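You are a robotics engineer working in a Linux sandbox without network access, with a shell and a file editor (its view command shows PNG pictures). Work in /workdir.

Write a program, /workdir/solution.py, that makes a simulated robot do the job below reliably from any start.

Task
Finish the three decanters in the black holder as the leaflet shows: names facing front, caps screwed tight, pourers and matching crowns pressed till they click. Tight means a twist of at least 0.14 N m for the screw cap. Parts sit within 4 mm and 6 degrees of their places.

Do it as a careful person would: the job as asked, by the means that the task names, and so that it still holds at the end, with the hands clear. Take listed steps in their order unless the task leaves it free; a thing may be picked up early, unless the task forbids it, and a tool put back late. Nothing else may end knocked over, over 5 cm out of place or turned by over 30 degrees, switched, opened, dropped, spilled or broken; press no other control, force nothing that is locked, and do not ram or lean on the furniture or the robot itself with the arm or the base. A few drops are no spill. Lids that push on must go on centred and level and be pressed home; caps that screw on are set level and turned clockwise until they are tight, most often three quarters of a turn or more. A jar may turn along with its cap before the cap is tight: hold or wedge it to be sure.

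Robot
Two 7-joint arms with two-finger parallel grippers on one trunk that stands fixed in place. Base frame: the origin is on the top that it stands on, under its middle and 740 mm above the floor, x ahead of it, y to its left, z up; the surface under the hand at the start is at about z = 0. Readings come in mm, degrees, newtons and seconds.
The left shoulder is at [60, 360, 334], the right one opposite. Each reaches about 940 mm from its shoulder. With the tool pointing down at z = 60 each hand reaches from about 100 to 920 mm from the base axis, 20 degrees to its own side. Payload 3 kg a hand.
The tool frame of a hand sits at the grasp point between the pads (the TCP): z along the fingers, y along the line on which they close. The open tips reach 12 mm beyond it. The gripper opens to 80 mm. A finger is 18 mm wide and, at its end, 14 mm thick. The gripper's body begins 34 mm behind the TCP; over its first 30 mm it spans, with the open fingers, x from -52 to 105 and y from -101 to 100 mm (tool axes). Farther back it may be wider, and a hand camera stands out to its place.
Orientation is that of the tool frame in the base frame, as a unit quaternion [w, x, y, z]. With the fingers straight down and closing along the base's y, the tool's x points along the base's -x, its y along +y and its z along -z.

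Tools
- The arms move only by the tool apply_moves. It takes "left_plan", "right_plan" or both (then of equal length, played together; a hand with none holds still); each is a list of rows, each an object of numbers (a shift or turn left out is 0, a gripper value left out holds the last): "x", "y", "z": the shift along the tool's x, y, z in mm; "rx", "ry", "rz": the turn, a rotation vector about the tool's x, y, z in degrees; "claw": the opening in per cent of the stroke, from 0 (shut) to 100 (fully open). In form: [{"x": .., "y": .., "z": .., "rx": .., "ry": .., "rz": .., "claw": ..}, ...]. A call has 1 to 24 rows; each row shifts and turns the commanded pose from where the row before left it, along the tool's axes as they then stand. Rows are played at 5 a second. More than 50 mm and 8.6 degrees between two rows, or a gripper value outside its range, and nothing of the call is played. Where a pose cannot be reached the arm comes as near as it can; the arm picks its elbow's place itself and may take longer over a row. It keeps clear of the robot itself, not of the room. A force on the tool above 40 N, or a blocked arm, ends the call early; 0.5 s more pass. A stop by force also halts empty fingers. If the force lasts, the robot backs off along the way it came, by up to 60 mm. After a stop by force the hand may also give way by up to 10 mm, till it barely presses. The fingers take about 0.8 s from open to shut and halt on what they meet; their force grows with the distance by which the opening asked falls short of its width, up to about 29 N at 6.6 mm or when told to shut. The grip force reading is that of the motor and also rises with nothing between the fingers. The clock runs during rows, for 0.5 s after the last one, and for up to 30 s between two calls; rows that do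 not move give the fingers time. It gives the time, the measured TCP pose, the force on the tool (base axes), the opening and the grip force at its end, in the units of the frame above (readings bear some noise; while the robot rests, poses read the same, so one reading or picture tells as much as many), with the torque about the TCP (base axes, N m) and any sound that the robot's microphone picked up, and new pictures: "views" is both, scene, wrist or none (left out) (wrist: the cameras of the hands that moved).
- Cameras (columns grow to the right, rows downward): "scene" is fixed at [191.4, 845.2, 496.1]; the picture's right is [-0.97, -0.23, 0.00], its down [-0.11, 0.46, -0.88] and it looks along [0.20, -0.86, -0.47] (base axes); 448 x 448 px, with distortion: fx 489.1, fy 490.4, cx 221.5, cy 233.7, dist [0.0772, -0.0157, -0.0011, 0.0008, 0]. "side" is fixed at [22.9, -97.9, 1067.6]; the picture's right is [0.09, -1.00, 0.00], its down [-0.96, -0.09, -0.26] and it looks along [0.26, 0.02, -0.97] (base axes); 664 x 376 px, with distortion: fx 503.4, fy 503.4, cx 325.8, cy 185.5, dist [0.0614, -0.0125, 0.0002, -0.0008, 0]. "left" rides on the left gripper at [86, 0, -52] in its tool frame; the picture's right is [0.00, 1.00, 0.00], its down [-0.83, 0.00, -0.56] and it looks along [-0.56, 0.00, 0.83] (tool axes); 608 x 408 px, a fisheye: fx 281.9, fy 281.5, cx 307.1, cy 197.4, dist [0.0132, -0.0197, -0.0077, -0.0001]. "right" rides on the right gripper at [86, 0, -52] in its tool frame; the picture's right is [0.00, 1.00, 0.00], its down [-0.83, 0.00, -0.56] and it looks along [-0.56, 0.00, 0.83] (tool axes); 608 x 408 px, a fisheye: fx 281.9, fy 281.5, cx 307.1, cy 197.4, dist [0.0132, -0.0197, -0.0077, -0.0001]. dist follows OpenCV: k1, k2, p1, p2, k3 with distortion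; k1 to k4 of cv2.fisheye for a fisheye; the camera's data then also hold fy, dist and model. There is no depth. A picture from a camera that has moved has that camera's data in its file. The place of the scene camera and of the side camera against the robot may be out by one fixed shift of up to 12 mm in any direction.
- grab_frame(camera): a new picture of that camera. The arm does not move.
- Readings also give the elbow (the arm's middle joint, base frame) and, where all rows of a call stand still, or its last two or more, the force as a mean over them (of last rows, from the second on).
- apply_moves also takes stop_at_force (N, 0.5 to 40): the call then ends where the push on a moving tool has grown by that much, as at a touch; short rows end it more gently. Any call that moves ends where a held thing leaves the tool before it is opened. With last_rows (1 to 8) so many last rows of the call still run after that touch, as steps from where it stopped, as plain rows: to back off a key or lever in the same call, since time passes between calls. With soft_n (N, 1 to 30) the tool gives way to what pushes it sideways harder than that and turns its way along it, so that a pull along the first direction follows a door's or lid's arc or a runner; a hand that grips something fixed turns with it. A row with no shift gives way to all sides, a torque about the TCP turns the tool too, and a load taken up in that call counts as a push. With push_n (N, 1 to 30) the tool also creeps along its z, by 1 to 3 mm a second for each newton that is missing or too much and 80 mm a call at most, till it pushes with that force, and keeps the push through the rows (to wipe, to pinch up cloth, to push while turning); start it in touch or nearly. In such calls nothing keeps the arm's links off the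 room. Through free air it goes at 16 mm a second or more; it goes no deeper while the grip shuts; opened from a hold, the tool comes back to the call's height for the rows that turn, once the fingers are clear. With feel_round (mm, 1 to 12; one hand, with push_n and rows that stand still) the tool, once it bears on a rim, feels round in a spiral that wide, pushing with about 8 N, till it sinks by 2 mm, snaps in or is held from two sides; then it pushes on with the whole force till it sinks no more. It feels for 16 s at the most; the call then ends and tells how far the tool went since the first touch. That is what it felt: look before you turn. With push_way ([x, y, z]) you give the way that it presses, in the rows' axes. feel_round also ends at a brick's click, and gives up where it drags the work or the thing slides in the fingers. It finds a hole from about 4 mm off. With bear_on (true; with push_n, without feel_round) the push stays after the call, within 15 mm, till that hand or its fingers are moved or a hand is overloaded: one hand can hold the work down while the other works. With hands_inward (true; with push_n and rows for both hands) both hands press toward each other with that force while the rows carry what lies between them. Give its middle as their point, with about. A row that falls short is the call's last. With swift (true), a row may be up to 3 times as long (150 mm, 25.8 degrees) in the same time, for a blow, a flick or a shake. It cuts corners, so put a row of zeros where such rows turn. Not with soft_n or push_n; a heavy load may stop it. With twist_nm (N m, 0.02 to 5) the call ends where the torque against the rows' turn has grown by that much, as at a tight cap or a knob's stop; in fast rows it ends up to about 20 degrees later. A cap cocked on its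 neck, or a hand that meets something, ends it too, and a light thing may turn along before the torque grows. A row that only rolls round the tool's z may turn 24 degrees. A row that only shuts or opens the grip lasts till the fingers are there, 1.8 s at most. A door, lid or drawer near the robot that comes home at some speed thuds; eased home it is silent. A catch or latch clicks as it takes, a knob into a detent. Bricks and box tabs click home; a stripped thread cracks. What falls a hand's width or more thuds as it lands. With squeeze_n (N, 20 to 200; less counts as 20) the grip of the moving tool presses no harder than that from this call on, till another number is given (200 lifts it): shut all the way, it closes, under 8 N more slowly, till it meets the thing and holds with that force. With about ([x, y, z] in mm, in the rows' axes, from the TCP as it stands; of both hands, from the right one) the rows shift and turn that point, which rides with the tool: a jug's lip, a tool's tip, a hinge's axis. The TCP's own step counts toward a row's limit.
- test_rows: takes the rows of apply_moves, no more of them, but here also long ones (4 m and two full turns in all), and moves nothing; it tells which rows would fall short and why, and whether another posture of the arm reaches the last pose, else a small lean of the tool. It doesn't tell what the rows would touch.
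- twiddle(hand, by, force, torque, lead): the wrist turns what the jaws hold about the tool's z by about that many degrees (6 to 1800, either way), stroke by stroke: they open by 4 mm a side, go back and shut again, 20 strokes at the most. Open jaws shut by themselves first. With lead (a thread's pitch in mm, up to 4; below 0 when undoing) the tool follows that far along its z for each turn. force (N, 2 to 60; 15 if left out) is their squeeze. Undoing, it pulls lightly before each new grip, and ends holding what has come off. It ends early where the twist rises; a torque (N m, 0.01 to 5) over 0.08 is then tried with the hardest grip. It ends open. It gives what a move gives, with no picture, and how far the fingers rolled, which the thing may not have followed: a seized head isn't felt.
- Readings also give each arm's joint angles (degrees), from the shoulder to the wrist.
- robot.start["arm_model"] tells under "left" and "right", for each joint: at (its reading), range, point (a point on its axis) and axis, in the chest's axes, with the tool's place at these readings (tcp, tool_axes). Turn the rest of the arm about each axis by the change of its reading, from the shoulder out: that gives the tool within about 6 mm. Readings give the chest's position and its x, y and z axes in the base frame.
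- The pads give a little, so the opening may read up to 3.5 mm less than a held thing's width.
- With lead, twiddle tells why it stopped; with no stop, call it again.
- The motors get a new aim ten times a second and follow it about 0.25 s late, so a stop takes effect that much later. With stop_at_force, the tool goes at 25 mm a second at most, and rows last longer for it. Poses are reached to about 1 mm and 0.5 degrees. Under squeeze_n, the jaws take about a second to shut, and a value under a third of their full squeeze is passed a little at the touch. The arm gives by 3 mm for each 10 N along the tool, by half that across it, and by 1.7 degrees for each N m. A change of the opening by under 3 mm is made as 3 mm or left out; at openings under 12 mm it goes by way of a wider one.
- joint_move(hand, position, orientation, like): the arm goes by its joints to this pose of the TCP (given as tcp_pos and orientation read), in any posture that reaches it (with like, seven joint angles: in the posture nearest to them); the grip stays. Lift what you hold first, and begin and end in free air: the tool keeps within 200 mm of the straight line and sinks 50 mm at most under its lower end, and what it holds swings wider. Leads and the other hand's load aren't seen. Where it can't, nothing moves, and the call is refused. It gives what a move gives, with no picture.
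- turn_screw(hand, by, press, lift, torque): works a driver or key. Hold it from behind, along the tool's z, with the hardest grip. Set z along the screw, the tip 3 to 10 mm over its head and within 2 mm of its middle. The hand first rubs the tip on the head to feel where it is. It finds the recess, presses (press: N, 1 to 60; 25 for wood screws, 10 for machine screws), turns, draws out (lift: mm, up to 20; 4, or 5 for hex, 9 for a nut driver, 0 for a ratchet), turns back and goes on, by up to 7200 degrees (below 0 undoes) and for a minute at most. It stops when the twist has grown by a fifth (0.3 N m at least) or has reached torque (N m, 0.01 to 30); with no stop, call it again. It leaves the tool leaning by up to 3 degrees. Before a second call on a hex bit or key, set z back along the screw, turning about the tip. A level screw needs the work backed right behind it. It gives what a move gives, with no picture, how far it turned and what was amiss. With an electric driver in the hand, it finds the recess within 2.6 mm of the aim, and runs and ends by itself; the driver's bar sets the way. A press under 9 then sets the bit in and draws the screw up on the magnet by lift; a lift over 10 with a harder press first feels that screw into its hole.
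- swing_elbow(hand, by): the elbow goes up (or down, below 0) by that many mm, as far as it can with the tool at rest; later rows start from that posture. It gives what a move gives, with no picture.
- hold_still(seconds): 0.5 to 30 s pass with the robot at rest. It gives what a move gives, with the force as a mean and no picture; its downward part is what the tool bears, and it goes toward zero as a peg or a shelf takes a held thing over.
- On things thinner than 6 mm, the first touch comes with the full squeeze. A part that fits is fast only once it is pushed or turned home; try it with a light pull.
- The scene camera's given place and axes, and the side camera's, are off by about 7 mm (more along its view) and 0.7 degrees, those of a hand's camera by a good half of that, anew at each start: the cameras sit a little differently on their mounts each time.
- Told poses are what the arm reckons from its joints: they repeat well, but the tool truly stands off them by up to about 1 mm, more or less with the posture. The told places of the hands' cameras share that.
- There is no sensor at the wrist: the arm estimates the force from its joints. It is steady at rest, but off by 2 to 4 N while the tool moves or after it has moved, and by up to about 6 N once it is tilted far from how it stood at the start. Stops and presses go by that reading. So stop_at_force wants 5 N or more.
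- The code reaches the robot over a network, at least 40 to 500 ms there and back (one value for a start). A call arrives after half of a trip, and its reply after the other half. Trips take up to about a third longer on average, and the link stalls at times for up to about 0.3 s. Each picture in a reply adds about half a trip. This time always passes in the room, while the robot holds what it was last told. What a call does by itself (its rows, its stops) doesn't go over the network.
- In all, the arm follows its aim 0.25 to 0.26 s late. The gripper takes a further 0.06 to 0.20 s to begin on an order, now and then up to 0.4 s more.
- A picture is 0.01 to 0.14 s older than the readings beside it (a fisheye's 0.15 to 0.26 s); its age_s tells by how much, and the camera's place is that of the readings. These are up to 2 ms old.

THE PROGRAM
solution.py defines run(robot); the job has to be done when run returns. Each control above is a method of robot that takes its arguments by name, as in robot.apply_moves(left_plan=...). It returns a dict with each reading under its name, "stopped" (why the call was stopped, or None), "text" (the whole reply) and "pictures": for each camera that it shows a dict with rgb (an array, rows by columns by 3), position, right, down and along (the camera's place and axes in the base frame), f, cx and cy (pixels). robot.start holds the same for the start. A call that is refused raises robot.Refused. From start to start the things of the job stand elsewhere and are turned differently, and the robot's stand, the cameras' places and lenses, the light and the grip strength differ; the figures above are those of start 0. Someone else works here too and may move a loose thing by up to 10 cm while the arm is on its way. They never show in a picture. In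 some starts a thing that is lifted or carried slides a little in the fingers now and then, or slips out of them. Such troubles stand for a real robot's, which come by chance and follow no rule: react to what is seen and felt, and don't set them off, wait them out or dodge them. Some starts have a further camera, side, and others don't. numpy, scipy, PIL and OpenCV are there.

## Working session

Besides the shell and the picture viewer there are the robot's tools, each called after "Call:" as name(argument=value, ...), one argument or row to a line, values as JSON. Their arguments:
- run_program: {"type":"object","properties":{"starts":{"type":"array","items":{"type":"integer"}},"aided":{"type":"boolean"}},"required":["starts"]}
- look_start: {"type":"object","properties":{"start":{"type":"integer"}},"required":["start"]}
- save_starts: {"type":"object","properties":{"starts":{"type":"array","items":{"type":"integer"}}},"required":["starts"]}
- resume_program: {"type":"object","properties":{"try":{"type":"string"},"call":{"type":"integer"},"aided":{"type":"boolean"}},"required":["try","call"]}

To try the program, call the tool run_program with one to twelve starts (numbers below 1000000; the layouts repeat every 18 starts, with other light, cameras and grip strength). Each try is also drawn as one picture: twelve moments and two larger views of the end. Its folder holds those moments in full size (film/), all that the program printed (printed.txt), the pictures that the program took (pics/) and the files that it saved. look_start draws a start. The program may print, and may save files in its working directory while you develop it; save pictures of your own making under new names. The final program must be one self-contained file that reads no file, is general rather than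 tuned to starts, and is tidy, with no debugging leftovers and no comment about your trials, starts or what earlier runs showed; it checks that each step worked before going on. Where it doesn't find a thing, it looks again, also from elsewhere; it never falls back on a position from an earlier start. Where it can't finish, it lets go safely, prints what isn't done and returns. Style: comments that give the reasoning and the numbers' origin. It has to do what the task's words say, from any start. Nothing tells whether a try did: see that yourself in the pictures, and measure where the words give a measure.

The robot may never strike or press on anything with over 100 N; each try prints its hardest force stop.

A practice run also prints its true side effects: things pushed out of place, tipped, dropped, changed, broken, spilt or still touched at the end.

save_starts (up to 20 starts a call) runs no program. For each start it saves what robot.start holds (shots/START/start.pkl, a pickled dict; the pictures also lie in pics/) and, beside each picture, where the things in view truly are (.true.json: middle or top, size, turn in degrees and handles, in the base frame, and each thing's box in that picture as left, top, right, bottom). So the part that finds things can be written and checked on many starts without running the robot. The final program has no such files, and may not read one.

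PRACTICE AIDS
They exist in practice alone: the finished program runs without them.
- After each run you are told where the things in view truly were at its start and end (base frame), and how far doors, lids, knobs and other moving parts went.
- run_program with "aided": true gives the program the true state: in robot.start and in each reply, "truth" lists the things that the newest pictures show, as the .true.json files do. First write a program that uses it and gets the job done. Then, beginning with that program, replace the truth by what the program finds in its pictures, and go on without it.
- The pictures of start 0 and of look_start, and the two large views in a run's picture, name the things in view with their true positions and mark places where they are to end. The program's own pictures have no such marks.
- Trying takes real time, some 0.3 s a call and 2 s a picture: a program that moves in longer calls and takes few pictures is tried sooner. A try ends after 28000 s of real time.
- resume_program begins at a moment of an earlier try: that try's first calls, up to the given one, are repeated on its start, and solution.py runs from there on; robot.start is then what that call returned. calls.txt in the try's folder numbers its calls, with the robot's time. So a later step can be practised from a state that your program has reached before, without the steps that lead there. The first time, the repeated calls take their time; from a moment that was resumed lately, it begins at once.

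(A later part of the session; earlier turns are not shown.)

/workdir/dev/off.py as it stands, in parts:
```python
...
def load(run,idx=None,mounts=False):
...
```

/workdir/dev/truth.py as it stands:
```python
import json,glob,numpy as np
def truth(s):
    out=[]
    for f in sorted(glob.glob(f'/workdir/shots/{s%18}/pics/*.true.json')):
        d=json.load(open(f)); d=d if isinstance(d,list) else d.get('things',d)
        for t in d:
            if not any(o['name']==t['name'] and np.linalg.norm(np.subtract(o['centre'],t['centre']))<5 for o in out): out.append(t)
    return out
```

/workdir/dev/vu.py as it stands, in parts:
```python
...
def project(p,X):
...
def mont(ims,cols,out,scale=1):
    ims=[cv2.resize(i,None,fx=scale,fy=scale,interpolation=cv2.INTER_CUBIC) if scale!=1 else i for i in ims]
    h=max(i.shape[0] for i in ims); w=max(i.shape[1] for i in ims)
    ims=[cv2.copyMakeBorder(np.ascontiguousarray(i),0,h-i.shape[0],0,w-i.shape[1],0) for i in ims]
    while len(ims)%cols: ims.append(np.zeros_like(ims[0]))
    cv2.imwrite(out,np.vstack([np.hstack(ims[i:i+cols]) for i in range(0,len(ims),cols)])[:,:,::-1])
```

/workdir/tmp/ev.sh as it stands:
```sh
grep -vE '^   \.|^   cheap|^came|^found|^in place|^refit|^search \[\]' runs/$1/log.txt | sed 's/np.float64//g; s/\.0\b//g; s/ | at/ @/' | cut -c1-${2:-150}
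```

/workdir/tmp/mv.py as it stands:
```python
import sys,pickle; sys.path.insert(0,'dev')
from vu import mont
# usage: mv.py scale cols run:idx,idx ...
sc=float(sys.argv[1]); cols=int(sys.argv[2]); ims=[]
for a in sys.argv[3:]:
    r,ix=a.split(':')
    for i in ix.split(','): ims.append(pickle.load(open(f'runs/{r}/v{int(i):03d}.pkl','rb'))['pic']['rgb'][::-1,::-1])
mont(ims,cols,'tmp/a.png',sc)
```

```bash
cd /workdir; sh tmp/ev.sh 019_start12 170 | grep -v "^search" | head -120
```

```text
pick pourer left yaw -150 lean 15 tilt 0 opening 42 @ [244.7, -315.4, 15.1] true [245, -315, 15] yaw -90 tilt 0
DROP pourer from [ 296. -316.  104.]
examined pourer in 4 views: tilt 89 az 67 like 0.9408185131943614 @ [340.7, -390.2, 12.1] true [340, -391, 12] yaw -22 tilt 90
pick pourer left yaw -113 lean 12 tilt 89 opening 38 @ [340.7, -390.2, 12.1] true [340, -391, 12] yaw -22 tilt 90
put down pourer at [503. 317.  20.] yaw -150 lean 12 tilt 89
touched 0.1 @ [500.1, 315.6, 12.2] true [499, 314, 12] yaw -59 tilt 90
examined pourer in 4 views: tilt 90 az 30 like 0.8523618544557136 @ [498.6, 315.5, 12] true [498, 315, 12] yaw -59 tilt 90
pick pourer left yaw -150 lean 28 tilt 90 opening 38 @ [498.6, 315.5, 12] true [498, 315, 12] yaw -59 tilt 90
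put down pourer at [507. 319.  21.] yaw 30 lean -51 tilt 11
touched 1 @ [500.3, 315.8, 15.4] true [501, 316, 14] yaw 154 tilt 11
examined pourer in 4 views: tilt 142 az 133 like 0.8406318453526037 @ [502.1, 317.8, 17.4] true [503, 317, 13] yaw 154 tilt 0
pick pourer left yaw 43 lean -48 tilt 142 opening 44 @ [502.1, 317.8, 17.4] true [503, 317, 13] yaw 154 tilt 0
put down pourer at [498. 409.  15.] yaw -60 lean 24 tilt 104
touched -0.2 @ [500.3, 405.4, 13.3] true [503, 402, 12] yaw 37 tilt 72
examined pourer in 4 views: tilt 68 az 133 like 0.9262551810219853 @ [496.6, 398.1, 12.1] true [498, 397, 11] yaw 38 tilt 68
pick pourer left yaw -47 lean 24 tilt 68 opening 38 @ [496.6, 398.1, 12.1] true [498, 397, 11] yaw 38 tilt 68
put down pourer at [503. 405.  19.] yaw 0 lean -42 tilt 2
touched 1.8 @ [500.9, 404.9, 15.1] true [501, 405, 13] yaw 76 tilt 2
examined pourer in 4 views: tilt 145 az 132 like 0.8635384270720423 @ [500.9, 405.1, 17.5] true [501, 405, 13] yaw 76 tilt 0
pick pourer left yaw -48 lean 16 tilt 145 opening 38 @ [500.9, 405.1, 17.5] true [501, 405, 13] yaw 76 tilt 0
put down pourer at [500. 405.  16.] yaw -60 lean -33 tilt 96
touched 2.4 @ [500.1, 404.8, 15.2] true [498, 408, 13] yaw 53 tilt 49
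examined pourer in 4 views: tilt 69 az -57 like 0.8789078765087851 @ [499.8, 405.4, 12] true [500, 405, 11] yaw 44 tilt 68
pick pourer left yaw -57 lean -40 tilt 69 opening 38 @ [499.8, 405.4, 12] true [500, 405, 11] yaw 44 tilt 68
put down pourer at [502. 405.  20.] yaw 180 lean 27 tilt 2
touched 0.2 @ [500.3, 405.5, 13.6] true [500, 405, 14] yaw -58 tilt 3
examined pourer in 4 views: tilt 151 az 98 like 0.8182267806754686 @ [499.7, 404.9, 17.6] true [500, 405, 13] yaw -58 tilt 0
SETBACK the pourer does not stand up
pick pourer left yaw -82 lean 16 tilt 151 opening 38 @ [499.7, 404.9, 17.6] true [500, 405, 13] yaw -58 tilt 0
put down pourer at [500. 450.  16.] yaw -60 lean -42 tilt 93
touched 4.1 @ [500.2, 450, 16.5] true [499, 452, 13] yaw -19 tilt 58
examined pourer in 4 views: tilt 90 az -59 like 0.9255190691423323 @ [495.4, 440.8, 12] true [495, 441, 12] yaw 29 tilt 90
pick pourer left yaw -59 lean -48 tilt 90 opening 38 @ [495.4, 440.8, 12] true [495, 441, 12] yaw 29 tilt 90
struck out pourer 0.00 @ [495.4, 440.8, 12] true [535, 404, 11] yaw 17 tilt 68
SETBACK something has been moved near the pourer
examined pourer in 4 views: tilt 68 az -71 like 0.9203073461598175 @ [534.9, 403.8, 12.1] true [535, 404, 11] yaw 17 tilt 68
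pick pourer left yaw 109 lean 20 tilt 68 opening 38 @ [534.9, 403.8, 12.1] true [535, 404, 11] yaw 17 tilt 68
put down pourer at [502. 406.  19.] yaw 30 lean -45 tilt 3
touched 1.5 @ [500.4, 405.1, 14.9] true [501, 405, 14] yaw -61 tilt 3
examined pourer in 4 views: tilt 146 az 137 like 0.8779562736816133 @ [501, 405.5, 17.3] true [501, 405, 13] yaw -61 tilt 0
pick pourer left yaw -43 lean 16 tilt 146 opening 38 @ [501, 405.5, 17.3] true [501, 405, 13] yaw -61 tilt 0
put down pourer at [500. 405.  16.] yaw -60 lean -33 tilt 97
touched 4.7 @ [500, 404.7, 17.5] true [499, 406, 13] yaw -86 tilt 49
examined pourer in 4 views: tilt 91 az -59 like 0.9386472023795719 @ [494.7, 392.4, 12.2] true [495, 392, 12] yaw 28 tilt 90
pick pourer left yaw 121 lean 28 tilt 91 opening 38 @ [494.7, 392.4, 12.2] true [495, 392, 12] yaw 28 tilt 90
put down pourer at [507. 409.  20.] yaw 30 lean -51 tilt 12
touched 1 @ [500.5, 405, 15.4] true [501, 405, 14] yaw -116 tilt 11
examined pourer in 4 views: tilt 0 az 0 like 0.8505171277963886 @ [502.6, 405.6, 13.1] true [503, 405, 13] yaw -119 tilt 0
pick pourer left yaw 5 lean -5 tilt 0 opening 42 @ [502.6, 405.6, 13.1] true [503, 405, 13] yaw -119 tilt 0
RECOVERED @ [503.4, 406, 59.9] true [504, 406, 60] yaw -119 tilt 0
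put down pourer at [500. 405.  28.] yaw -0 lean -6 tilt 1
touched -0.1 @ [500.1, 405.1, 13.2] true [500, 405, 13] yaw -123 tilt 1
examined pourer in 4 views: tilt 145 az -176 like 0.8553777334138443 @ [499.8, 405.2, 17.4] true [500, 405, 13] yaw -123 tilt 0
pick cap left yaw 140 lean -5 tilt 0 opening 52 @ [390.7, -329.2, 17.6] true [391, -329, 18] yaw -81 tilt 0
DROP cap from [ 390. -327.   77.]
examined cap in 4 views: tilt 90 az 137 like 0.9567383903029507 @ [376.4, -314.7, 16.6] true [376, -315, 17] yaw -132 tilt 90
pick cap left yaw -133 lean 8 tilt 90 opening 51 @ [376.4, -314.7, 16.6] true [376, -315, 17] yaw -132 tilt 90
put down cap at [454. 542.  28.] yaw 120 lean 0 tilt 90
touched 0.2 @ [454.8, 540.4, 16.9] true [455, 541, 16] yaw 120 tilt 90
examined cap in 4 views: tilt 90 az -149 like 0.9600680075725383 @ [453.2, 542.2, 16.6] true [454, 542, 17] yaw 120 tilt 90
pick cap left yaw 31 lean 16 tilt 90 opening 48 @ [453.2, 542.2, 16.6] true [454, 542, 17] yaw 120 tilt 90
put down cap at [458. 542.  21.] yaw -150 lean 15 tilt 89
touched -0.4 @ [455.4, 540.1, 16.5] true [455, 540, 17] yaw -61 tilt 91
examined cap in 4 views: tilt 90 az -149 like 0.9528050351436277 @ [454.8, 543.4, 16.7] true [455, 543, 17] yaw -60 tilt 90
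pick cap left yaw 31 lean 20 tilt 90 opening 48 @ [454.8, 543.4, 16.7] true [455, 543, 17] yaw -60 tilt 90
put down cap at [461. 543.  26.] yaw 30 lean -57 tilt 13
touched 18 @ [455.5, 540.3, 38.8] true [456, 540, 38] yaw -12 tilt 13
examined cap in 4 views: tilt 90 az 39 like 0.9586710839157856 @ [481.4, 558.7, 16.7] true [481, 558, 16] yaw -52 tilt 91
pick cap left yaw -141 lean 28 tilt 90 opening 48 @ [481.4, 558.7, 16.7] true [481, 558, 16] yaw -52 tilt 91
SETBACK the left arm was stopped on its way: stopped (left hand): the force on the tool passed its limit at 40 N (the readings are from after the stop); the commanded pos
pick cap left yaw -141 lean 28 tilt 90 opening 48 @ [481.4, 558.7, 16.7] true [481, 558, 16] yaw -52 tilt 91
SETBACK the left arm was stopped on its way: stopped (left hand): the force on the tool passed its limit at 61 N (the readings are from after the stop); the commanded pos
pick cap left yaw -141 lean 28 tilt 90 opening 48 @ [481.4, 558.7, 16.7] true [481, 558, 16] yaw -52 tilt 91
SETBACK the left arm was stopped on its way: stopped (left hand): the force on the tool passed its limit at 42 N (the readings are from after the stop); the commanded pos
pick cap left yaw -141 lean 28 tilt 90 opening 48 @ [481.4, 558.7, 16.7] true [481, 558, 16] yaw -52 tilt 91
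SETBACK the left arm was stopped on its way: stopped (left hand): the force on the tool passed its limit at 40 N (the readings are from after the stop); the commanded pos
FAILED
pick red crown right yaw 70 lean -0 tilt 0 opening 60 @ [541.1, -336.9, 23.5] true [542, -337, 24] yaw -128 tilt 0
DROP red crown from [ 542. -338.  107.]
examined red crown in 4 views: tilt 90 az 162 like 0.9067558311474372 @ [510.7, -327.8, 21] true [511, -327, 21] yaw -106 tilt 90
pick red crown right yaw 72 lean -0 tilt 90 opening 63 @ [510.7, -327.8, 21] true [511, -327, 21] yaw -106 tilt 90
put down red crown at [ 500. -360.   37.] yaw -90 lean 0 tilt 90
touched 0.1 @ [501, -359.6, 21] true [501, -360, 21] yaw 91 tilt 90
examined red crown in 4 views: tilt 90 az 2 like 0.9402407685305626 @ [501.4, -375.9, 20.9] true [502, -376, 21] yaw 91 tilt 90
pick red crown right yaw -178 lean 28 tilt 90 opening 56 @ [501.4, -375.9, 20.9] true [502, -376, 21] yaw 91 tilt 90
put down red crown at [ 503. -362.   30.] yaw -30 lean -57 tilt 5
touched 0.5 @ [500.8, -360, 25.8] true [501, -360, 25] yaw -98 tilt 5
examined red crown in 4 views: tilt 0 az 0 like 0.9499704537098816 @ [502, -361.1, 23.5] true [503, -361, 24] yaw -95 tilt 0
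pick red crown right yaw 65 lean -0 tilt 0 opening 60 @ [502, -361.1, 23.5] true [503, -361, 24] yaw -95 tilt 0
RECOVERED @ [501.6, -361.6, 70.2] true [503, -361, 70] yaw -95 tilt 0
put down red crown at [ 500. -315.   34.] yaw 30 lean -0 tilt 0
touched -0.2 @ [500.7, -314.3, 23.4] true [502, -314, 24] yaw -129 tilt 0
examined red crown in 4 views: tilt 0 az 0 like 0.9519043378509779 @ [502.1, -313.5, 23.5] true [502, -314, 24] yaw -129 tilt 0
pick blue decanter right yaw 145 lean 10 tilt 0 opening 56 @ [155.6, 179.7, 68] yaw 84.4 true [155, 180, 68] yaw 174 tilt 0
DROP blue decanter from [131. 197. 154.]
examined blue decanter in 3 views: tilt 90 az 6 like 0.7669421915491575 @ [195.1, 229.2, 26.1] yaw 4.6 true [196, 230, 26] yaw -74 tilt 90
pick blue decanter right yaw 6 lean -20 tilt 90 opening 52 @ [195.1, 229.2, 26.1] yaw 4.6 true [196, 230, 26] yaw -74 tilt 90
put down blue decanter at [272. 455. 126.] yaw 120 lean 60 tilt 10
touched 0.5 @ [275.2, 450.2, 71.7] yaw 119.6 true [275, 450, 71] yaw -60 tilt 10
examined blue decanter in 4 views: tilt 0 az 0 like 0.8492365970418804 @ [283.1, 437.4, 68] yaw -149.4 true [283, 437, 68] yaw -59 tilt 0
pick blue decanter right yaw -90 lean -15 tilt 0 opening 56 @ [283.1, 437.4, 68] yaw -149.4 true [283, 437, 68] yaw -59 tilt 0
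RECOVERED @ [282.6, 437.1, 114.3] yaw -149.6 true [282, 437, 114] yaw -59 tilt 0
put down blue decanter at [275. 447. 128.] yaw -90 lean -18 tilt 3
touched -0.3 @ [274.8, 449.1, 69.3] yaw -149.5 true [274, 449, 69] yaw -59 tilt 3
examined blue decanter in 4 views: tilt 0 az 0 like 0.8513217684598545 @ [273.2, 451.5, 68] yaw -148.3 true [273, 451, 68] yaw -58 tilt 0
pick pourer left yaw 4 lean 4 tilt 145 opening 38 @ [499.8, 405.2, 17.4] true [500, 405, 13] yaw -123 tilt 0
put down pourer at [500. 404.  16.] yaw 120 lean -39 tilt 102
touched 3.2 @ [500, 405.6, 16.5] true [502, 402, 14] yaw 1 tilt 43
examined pourer in 4 views: tilt 68 az 123 like 0.978174338950942 @ [498, 406.7, 12.1] true [499, 405, 11] yaw 11 tilt 68
pick pourer left yaw -57 lean 20 tilt 68 opening 38 @ [498, 406.7, 12.1] true [499, 405, 11] yaw 11 tilt 68
put down pourer at [503. 405.  19.] yaw -0 lean -45 tilt 3
touched 1.2 @ [499.9, 405.2, 14.7] true [501, 405, 14] yaw 39 tilt 3
examined pourer in 4 views: tilt 143 az 126 like 0.8647088345331011 @ [500.8, 405.4, 17.2] true [501, 405, 13] yaw 39 tilt 0
pick pourer left yaw -54 lean 12 tilt 143 opening 38 @ [500.8, 405.4, 17.2] true [501, 405, 13] yaw 39 tilt 0
put down pourer at [500. 404.  16.] yaw 120 lean -33 tilt 98
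touched 2.8 @ [500, 404.3, 15.8] true [502, 401, 14] yaw -148 tilt 45
examined pourer in 4 views: tilt 70 az 119 like 0.9487271684369796 @ [503.3, 407.7, 12.1] true [504, 407, 11] yaw -144 tilt 68
pick pourer left yaw -61 lean 20 tilt 70 opening 38 @ [503.3, 407.7, 12.1] true [504, 407, 11] yaw -144 tilt 68
put down pourer at [503. 403.  19.] yaw -30 lean -48 tilt 2
touched 0.6 @ [500, 405.3, 13.9] true [500, 405, 13] yaw -102 tilt 0
```

```bash
cd /workdir; grep -n "passed its limit\|blocked" runs/019_start12/log.txt | cut -c1-300 | grep -v SETBACK; grep -n -B12 "put down cap at \[461" runs/019_start12/log.txt | grep view; grep -n -A22 "put down cap at \[461" runs/019_start12/log.txt | cut -c1-200; cat dev/vu.py | head -40
```

```text
211:   . #197 380 l apply 8x{x:0.8,z:1.7} {'stop_at_force': 6} at [498.4, 409.6, 14.9] j [-62, 37, 42, 149, -4, 0, -82] F [-0.9, 0.1, 1.3] T [-0.11, -0.01, -0.07] w 22.4 stopped in row 8 (left hand): the force on the tool passed its limit at 40 N (the readings are from after the stop); the commanded
744:   . #698 1286 l joint   at [439.8, 580.7, 134.1] j [-24, 6, -6, 142, 1, 40, -108] F [0.0, -1.4, 3.5] T [0.13, -0.04, 0.09] w 55.5 stopped (left hand): the force on the tool passed its limit at 40 N (the readings are from after the stop); the commanded pose is now the measured one {'LIKE': [-28.
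749:   . #700 1291 l joint   at [437.7, 582.1, 170.5] j [-24, 0, -6, 144, 0, 43, -108] F [-2.2, -0.5, 0.0] T [-0.05, -0.22, -0.05] w 55.5 stopped (left hand): the force on the tool passed its limit at 61 N (the readings are from after the stop); the commanded pose is now the measured one {'LIKE': [-
754:   . #702 1296 l joint   at [437.4, 584.1, 208.2] j [-24, -5, -6, 143, -1, 48, -109] F [-0.6, -0.3, -0.6] T [-0.01, -0.08, -0.1] w 55.5 stopped (left hand): the force on the tool passed its limit at 42 N (the readings are from after the stop); the commanded pose is now the measured one {'LIKE': 
759:   . #704 1300 l joint   at [441.5, 583.2, 243.5] j [-24, -7, -6, 140, -3, 55, -112] F [-0.7, -0.4, 0.2] T [-0.11, -0.13, -0.1] w 55.5 stopped (left hand): the force on the tool passed its limit at 40 N (the readings are from after the stop); the commanded pose is now the measured one {'LIKE': [
709-   . view 104 real 918 s
719:put down cap at [461. 543.  26.] yaw 30 lean -57 tilt 13
720-   . #674 1244 l joint   at [481.8, 532.4, 51.0] j [-22, 20, 0, 141, 11, 24, -2] F [-1.3, -0.8, 0.3] T [0.01, -0.05, -0.04] w 31.5  
721-   . #675 1245 l joint   at [479.7, 530.7, 94.6] j [-25, 24, 0, 122, 7, 65, 1] F [-1.7, -0.4, 0.0] T [-0.15, -0.28, 0.0] w 31.5  
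722-   . #676 1247 l joint   at [454.2, 541.9, 199.7] j [-28, 27, 1, 104, 3, 106, 3] F [-1.0, -0.5, -0.5] T [-0.09, -0.16, -0.15] w 31.5  
723-   . #677 1248 l joint   at [461.3, 543.2, 91.2] j [-29, 39, 3, 103, 2, 95, 4] F [-1.9, -0.6, 1.9] T [-0.11, -0.29, 0.04] w 31.5  
724-   . #678 1252 l apply 4x{x:-11.1,z:7.2} {'stop_at_force': 9} at [461.1, 543.5, 44.4] j [-29, 45, 3, 101, 2, 91, 4] F [-1.8, 0.4, 1.7] T [-0.03, -0.23, 0.12] w 31.5 stopped in row 4 (left hand): t
725-touched 18.0 | at [455.5, 540.3, 38.8] true [456.0, 540.0, 38.0] yaw -12.0 tilt 13
726-   . #679 1252 l apply 1x{x:0.8,z:-0.5}  at [460.5, 543.7, 45.4] j [-29, 44, 3, 101, 2, 91, 4] F [-0.4, 1.0, 0.1] T [-0.15, -0.18, 0.08] w 31.5  
727-   . #680 1254 l apply 1x{claw:70.0}  at [460.5, 543.6, 45.3] j [-29, 44, 3, 101, 2, 91, 4] F [-0.5, 1.1, 0.4] T [-0.15, -0.21, 0.1] w 55.5  
728-   . #681 1255 l apply 5x{x:10.9,y:0.1,z:-7.0}  at [460.3, 543.3, 110.3] j [-29, 37, 3, 103, 2, 97, 4] F [-1.8, -1.4, 1.2] T [-0.04, -0.4, -0.07] w 55.5  
729-   . #682 1257 l joint   at [448.0, 527.4, 126.6] j [-26, 14, 2, 131, 1, 63, 13] F [-0.1, -1.2, -0.8] T [-0.08, -0.02, -0.17] w 55.5  
730-   . #683 1259 l joint   at [416.4, 502.2, 156.5] j [-24, -8, 2, 159, 0, 29, 23] F [0.0, 1.0, -0.6] T [-0.22, 0.04, -0.07] w 55.5  
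731-   . view 105 real 941 s
732-   . #686 1263 l joint   at [441.3, 486.9, 120.6] j [18, 3, -37, 152, 13, 32, 61] F [-0.9, -1.2, 1.2] T [0.05, -0.12, -0.1] w 55.5  
733-   . #687 1265 l joint   at [492.9, 502.2, 156.5] j [63, 14, -78, 145, 25, 35, 99] F [-1.0, -0.5, -0.1] T [-0.05, -0.13, -0.06] w 55.5  
734-   . view 106 real 945 s
735-   . #690 1270 l joint   at [483.3, 524.7, 130.6] j [31, 11, -50, 143, 16, 34, 12] F [-1.4, -0.9, -0.3] T [0.0, -0.25, -0.13] w 55.5  
736-   . #691 1273 l joint   at [485.4, 546.8, 131.7] j [4, 9, -27, 142, 8, 34, -75] F [-0.8, -1.2, -0.1] T [-0.03, -0.16, -0.09] w 55.5  
737-   . #692 1276 l joint   at [493.2, 578.5, 156.6] j [-25, 6, -2, 140, 0, 33, -162] F [-0.8, -1.1, -0.6] T [0.11, -0.15, -0.07] w 55.5  
738-   . view 107 real 952 s
739-   . #695 1281 l joint   at [417.1, 578.7, 156.6] j [-25, -3, -7, 153, -1, 30, -76] F [-0.1, 0.2, -0.3] T [-0.05, -0.03, -0.04] w 55.5  {'LIKE': [-32.0, -3.0, 1.0, 153.0, 0.0, 30.0, -77.0]}
740-   . view 108 real 955 s
741-examined cap in 4 views: tilt 90 az 39 like 0.9586710839157856 | at [481.4, 558.7, 16.7] true [481.0, 558.0, 16.0] yaw -52.0 tilt 91
import numpy as np, cv2, pickle, json, sys, os
def loadpic(path):
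    if path.endswith('.pkl'):
        r=pickle.load(open(path,'rb')); return list(r['pictures'].values())[0]
    p=json.load(open(path[:-4]+'.json'))
    p={k:(np.array(v) if isinstance(v,list) else v) for k,v in p.items()}
    p['rgb']=cv2.imread(path)[:,:,::-1].copy(); return p
def project(p,X):
    d=np.asarray(X,float)-p['position']
    x,y,z=d@p['right'],d@p['down'],d@p['along']
    k=p['dist']
    if p['model']=='fisheye':
        r=np.hypot(x,y); t=np.arctan2(r,z); t2=t*t
        td=t*(1+t2*(k[0]+t2*(k[1]+t2*(k[2]+t2*k[3])))); s=td/np.maximum(r,1e-9)
        return np.stack([p['cx']+p['f']*x*s,p['cy']+p['fy']*y*s],-1)
    a,b=x/z,y/z; r2=a*a+b*b; g=1+r2*(k[0]+r2*(k[1]+r2*k[4]))
    return np.stack([p['cx']+p['f']*(a*g+2*k[2]*a*b+k[3]*(r2+2*a*a)),p['cy']+p['fy']*(b*g+k[2]*(r2+2*b*b)+2*k[3]*a*b)],-1)
def plane(p,o,u,v,w,h,s):
    a,b=np.meshgrid((np.arange(int(w*s))+.5)/s,(np.arange(int(h*s))+.5)/s)
    X=np.array(o,float)+a[...,None]*np.array(u,float)+b[...,None]*np.array(v,float)
    uv=project(p,X).astype(np.float32)
    return cv2.remap(p['rgb'],uv[...,0],uv[...,1],cv2.INTER_CUBIC)
def mont(ims,cols,out,scale=1):
    ims=[cv2.resize(i,None,fx=scale,fy=scale,interpolation=cv2.INTER_CUBIC) if scale!=1 else i for i in ims]
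    h=max(i.shape[0] for i in ims); w=max(i.shape[1] for i in ims)
    ims=[cv2.copyMakeBorder(np.ascontiguousarray(i),0,h-i.shape[0],0,w-i.shape[1],0) for i in ims]
    while len(ims)%cols: ims.append(np.zeros_like(ims[0]))
    cv2.imwrite(out,np.vstack([np.hstack(ims[i:i+cols]) for i in range(0,len(ims),cols)])[:,:,::-1])
```

View /workdir/runs/019_start12/film.png

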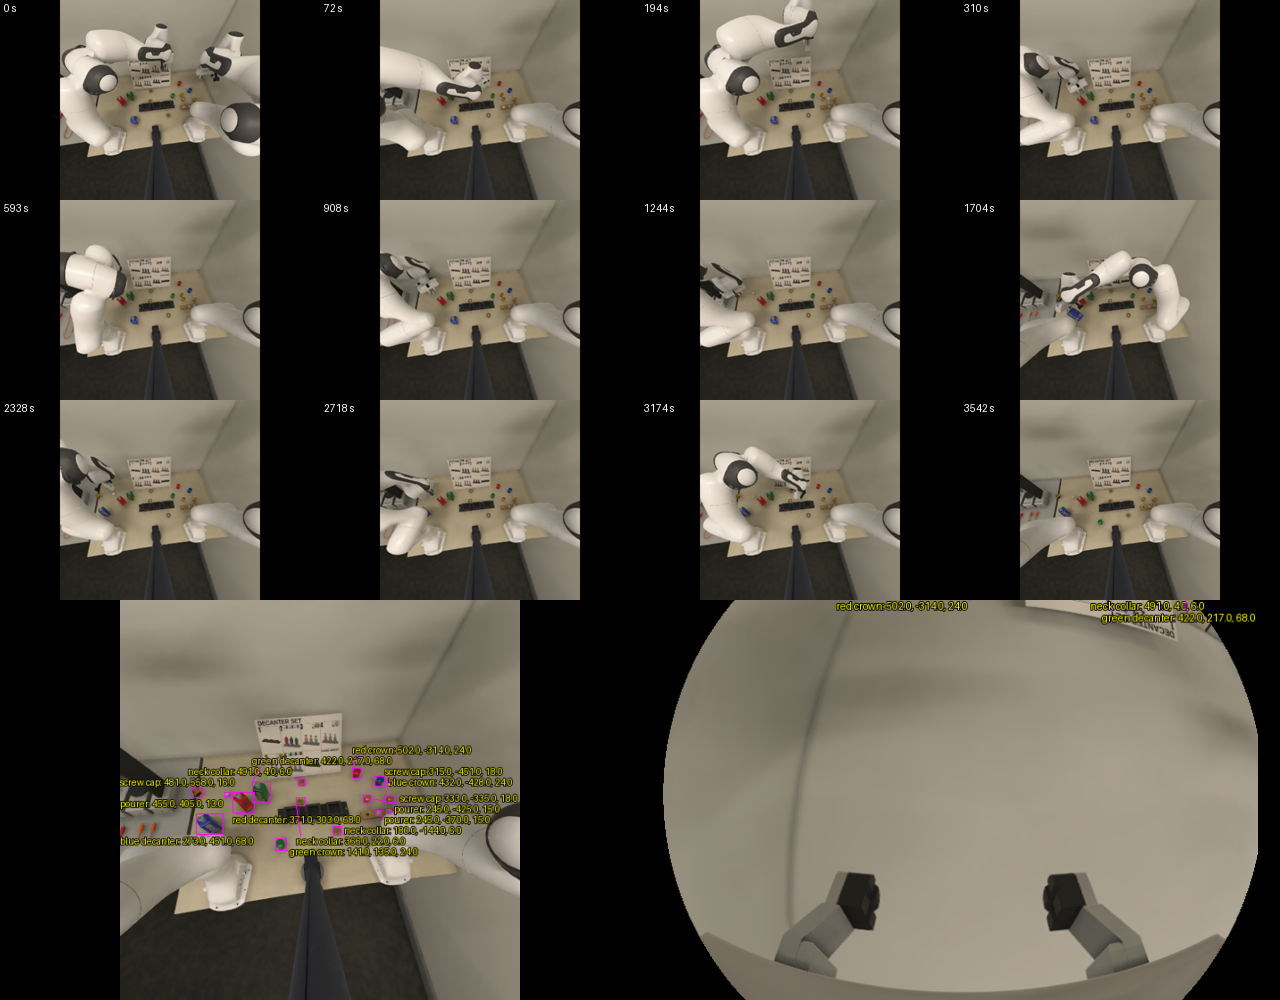

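```bash
cd /workdir; python3 tmp/mv.py 0.85 3 019_start12:105,106,107,108,1,2,3,101,102; ls runs/019_start12/film; ls shots | head -30
```

```text
00_0s.png
01_72s.png
02_194s.png
03_310s.png
04_593s.png
05_908s.png
06_1244s.png
07_1704s.png
08_2328s.png
09_2718s.png
10_3174s.png
11_3542s.png
0
1
10
11
12
13
14
15
16
17
2
3
4
5
6
7
8
9
```

View /workdir/tmp/a.png

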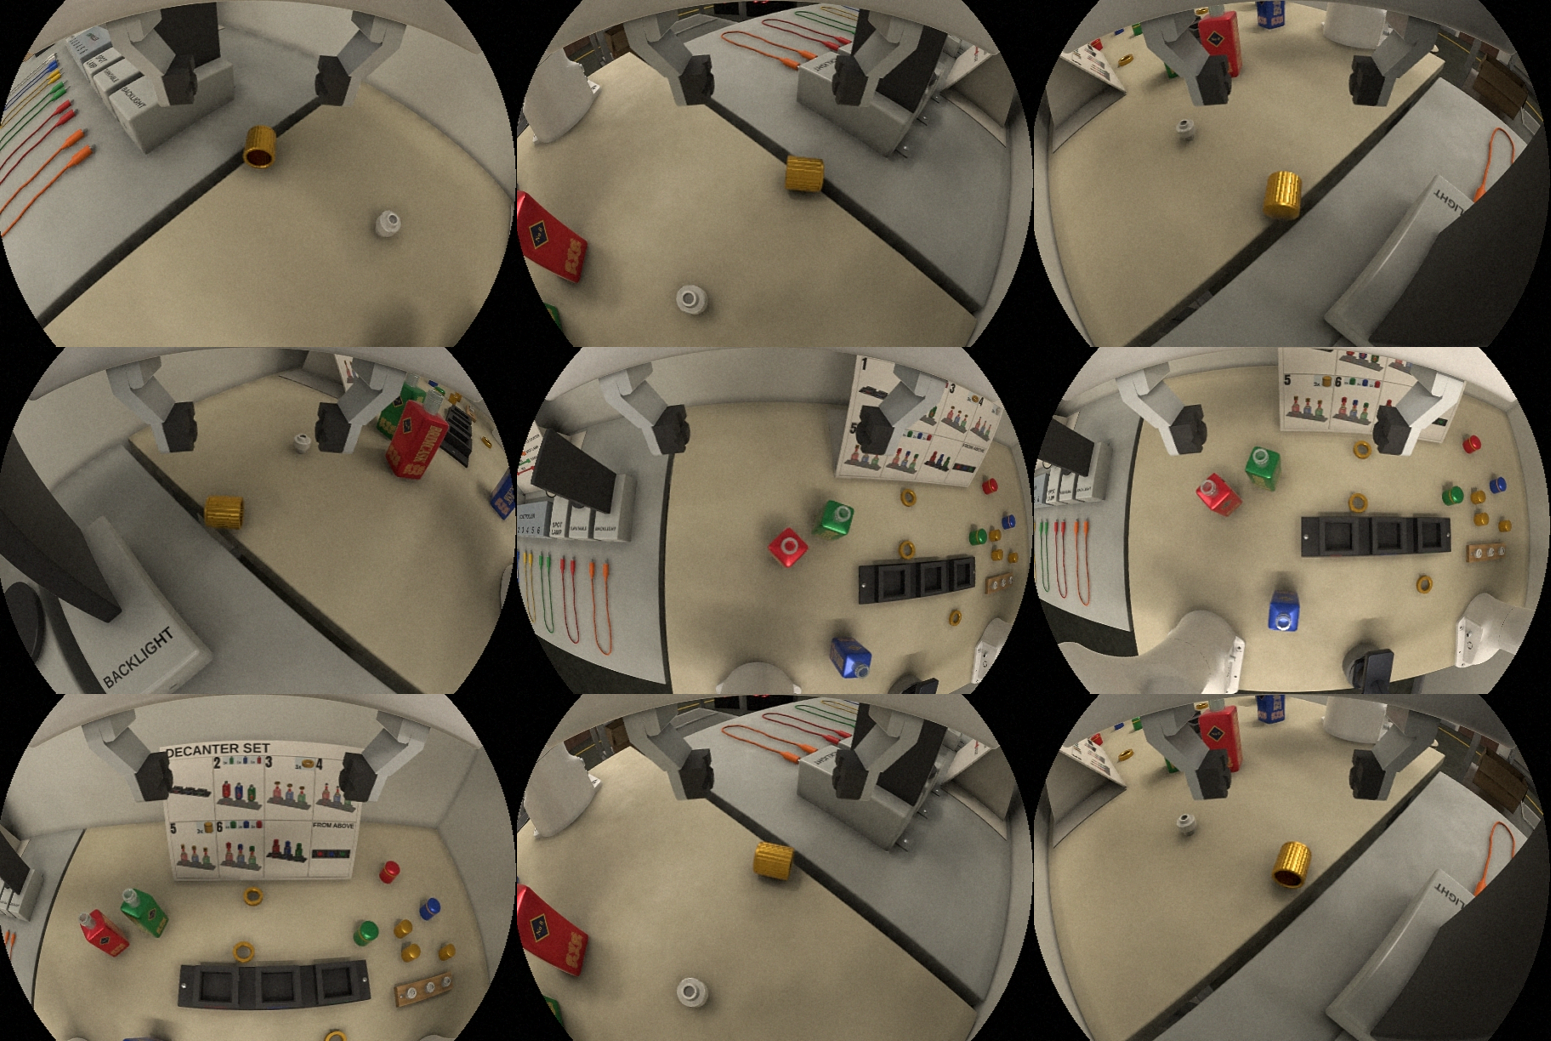

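```bash
cd /workdir; python3 tmp/mv.py 0.65 4 017_start1:1 017_start2:1 017_start3:1 017_start5:1 017_start6:1 017_start7:1 018_start8:1 018_start10:1 019_start11:1 019_start12:1 016_start0:1 015_start9:1; for s in 0 1 2 3 4 5 6 7 8 9 10 11 12; do python3 - <<E
import json,glob
f=sorted(glob.glob('shots/$s/pics/*.true.json'))
n={}
for g in f:
    T=json.load(open(g)); T=T.get('things',T) if isinstance(T,dict) else T
    for t in T: n[t['name']]=t.get('centre')
print($s,{k:v for k,v in n.items() if not any(w in k for w in ('decanter','crown','cap','collar','pourer'))})
E
done
```

```text
0 {}
1 {}
2 {}
3 {}
4 {}
5 {}
6 {}
7 {}
8 {}
9 {}
10 {}
11 {}
12 {}Traceback (most recent call last):
  File "/workdir/tmp/mv.py", line 7, in <module>
    for i in ix.split(','): ims.append(pickle.load(open(f'runs/{r}/v{int(i):03d}.pkl','rb'))['pic']['rgb'][::-1,::-1])
                                                   ~~~~^^^^^^^^^^^^^^^^^^^^^^^^^^^^^^^^^^^^
FileNotFoundError: [Errno 2] No such file or directory: 'runs/015_start9/v001.pkl'
```

View /workdir/tmp/a.png

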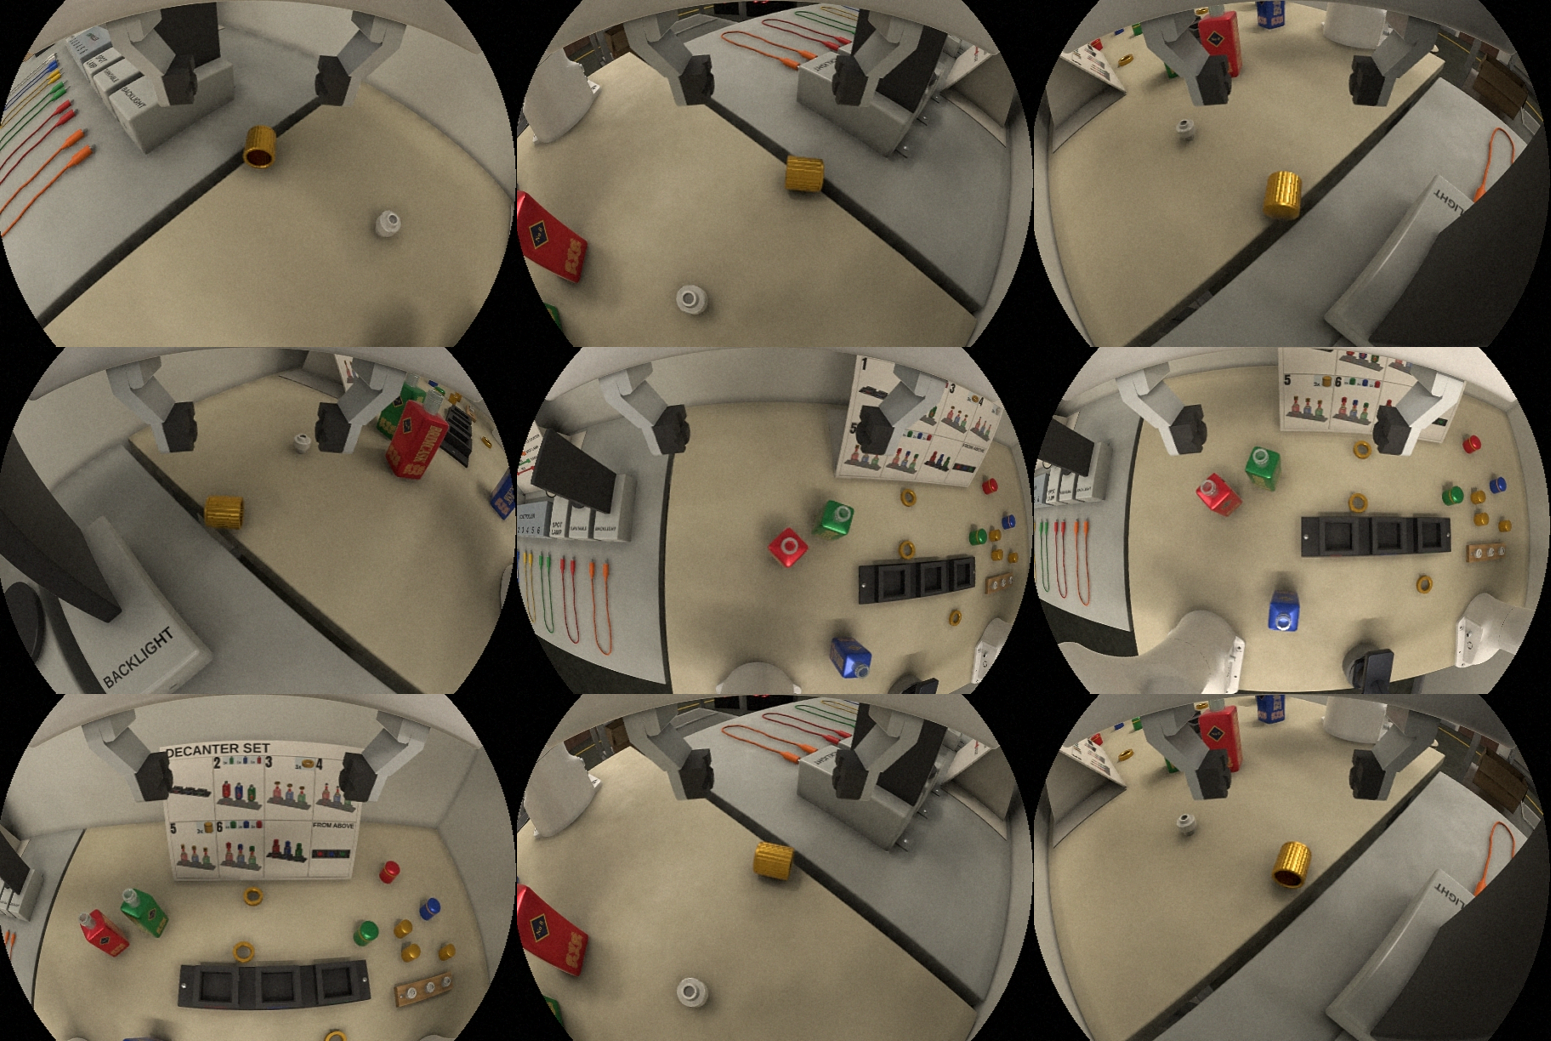

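```bash
cd /workdir; python3 tmp/mv.py 0.65 4 017_start1:1 017_start2:1 017_start3:1 017_start5:1 017_start6:1 017_start7:1 018_start8:1 018_start10:1 019_start11:1 019_start12:1 016_start0:1 016_start4:1
```

```text
(no output)
```

View /workdir/tmp/a.png

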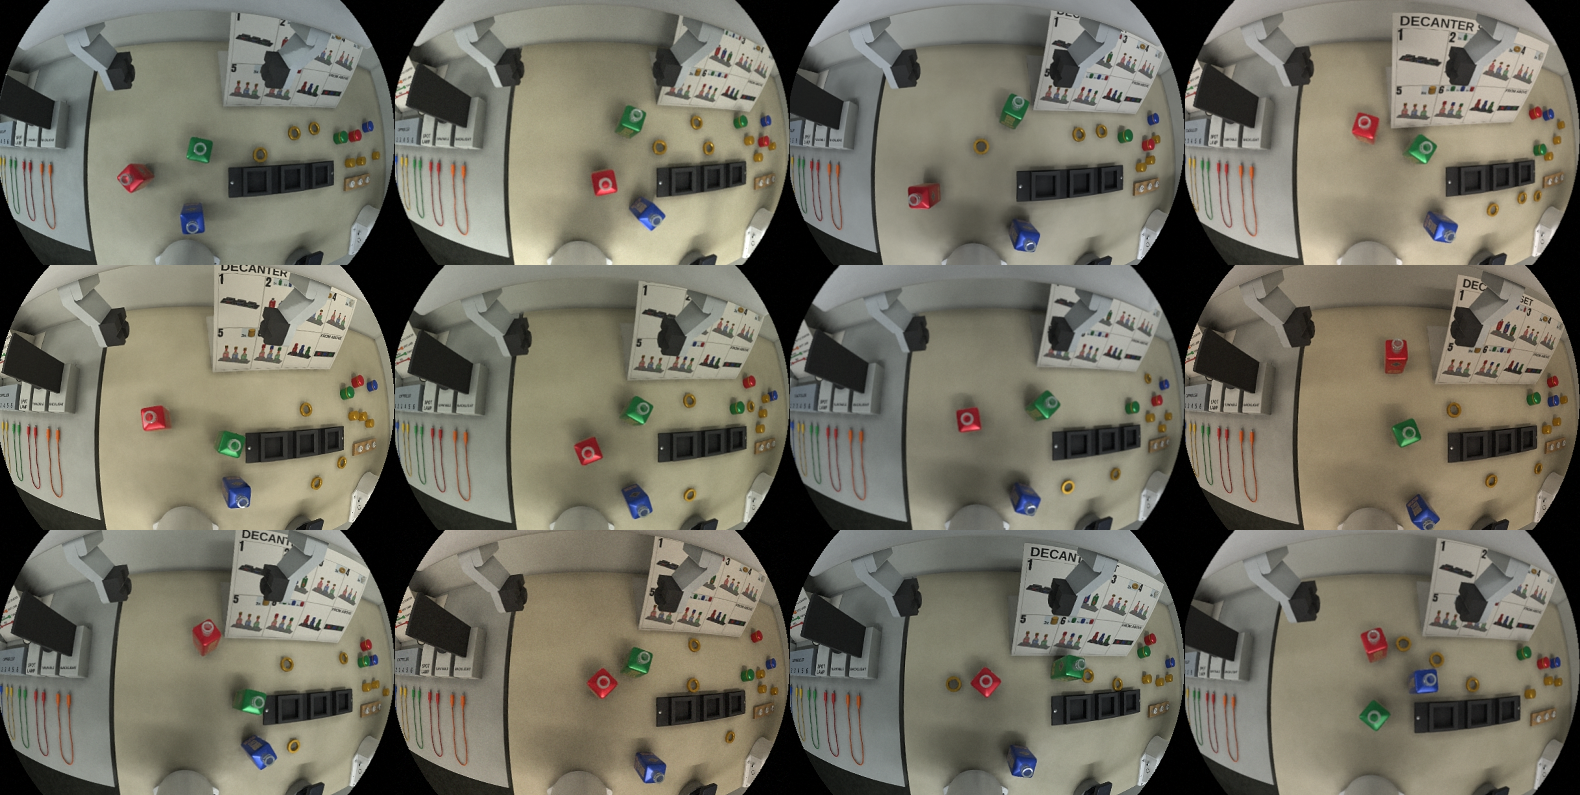

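```bash
cd /workdir; cat dev/off.py; cat > tmp/nb.py <<'E'
import sys,pickle,numpy as np,cv2; sys.path.insert(0,'dev')
from vu import *
ims=[]
c=-40
for i in (1,2,105,106,107,108):
    p=pickle.load(open(f'runs/019_start12/v{i:03d}.pkl','rb'))['pic']; im=p['rgb'].copy()
    def line(a,b,col):
        P=np.linspace(a,b,200); d=(P-p['position'])@p['along']; uv=project(p,P)
        for (u,v),dd in zip(uv,d):
            if dd>20 and 0<u<608 and 0<v<408: im[int(v),int(u)]=col
    line([-100,c+600,0],[750,c+600,0],(255,0,0))
    for z in (0,100,200,300,400):
        line([370,c+670,z],[750,c+670,z],(0,255,0)); line([370,c+670,z],[370,c+1000,z],(0,255,255))
    line([370,c+670,0],[370,c+670,400],(0,255,0))
    ims.append(im[::-1,::-1])
mont(ims,3,'tmp/a.png',0.85)
E
python3 tmp/nb.py
```

```text
# offline harness: loads the source without the debug hooks
import pickle,glob,sys,time,re
sys.path.insert(0,'/workdir/dev')
from truth import truth
from vu import mont
for f in sorted(glob.glob('/workdir/src/[a-y]_*.py')): exec(compile(open(f).read(),f,'exec'))
class FA: pass
def load(run,idx=None,mounts=False):
    arms={s:FA() for s in ('left','right')}
    for s,a in arms.items(): a.mount=None; a.side=s
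    V=[]
    for f in sorted(glob.glob(f'/workdir/runs/{run}/v*.pkl')):
        if idx and int(f[-7:-4]) not in idx: continue
        d=pickle.load(open(f,'rb')); a=arms[d['side']]; a.pose=d['pose']; a.width=d['width']
        if a.mount is None:
            pc=d['pic']; a.mount=inverse(a.pose)@frame(pc['position'],np.c_[pc['right'],pc['down'],pc['along']])
        if mounts is True: a.mount=d['mount']
        elif mounts: a.mount=mounts[d['side']]
        v=View(d['pic'],a); v.truth=d['truth']; v.n=int(f[-7:-4]); v.d=d; V.append(v)
    return arms,V
def six(T): return np.r_[T[:3,3],turn_vector(T[:3,:3])].round(2).tolist()
def drawfit(thing,k=0,scale=3,pad=12):
    view,pts,e,n=thing.found[k]
    if not len(e): return np.zeros((10,10,3),np.uint8)
    p=view.project(carried(thing.pose,pts)); o=view.outline(thing)[1]
    al=np.vstack([e,o]); lo=np.maximum(al.min(0).astype(int)-pad,0); hi=al.max(0).astype(int)+pad
    im=cv2.resize(view.raw[lo[1]:hi[1],lo[0]:hi[0]],None,fx=scale,fy=scale,interpolation=cv2.INTER_CUBIC)
    for q in o: cv2.circle(im,tuple(((q-lo+.5)*scale).astype(int)),0,(255,255,255))
    for a,b,nn in zip(e,p,n):
        x=(a-b)@nn; cv2.line(im,tuple(((b-lo+.5)*scale).astype(int)),tuple(((b+nn*x*3-lo+.5)*scale).astype(int)),(255,0,255) if abs(x)>.7 else (0,255,255))
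    return im[::-1,::-1]
```

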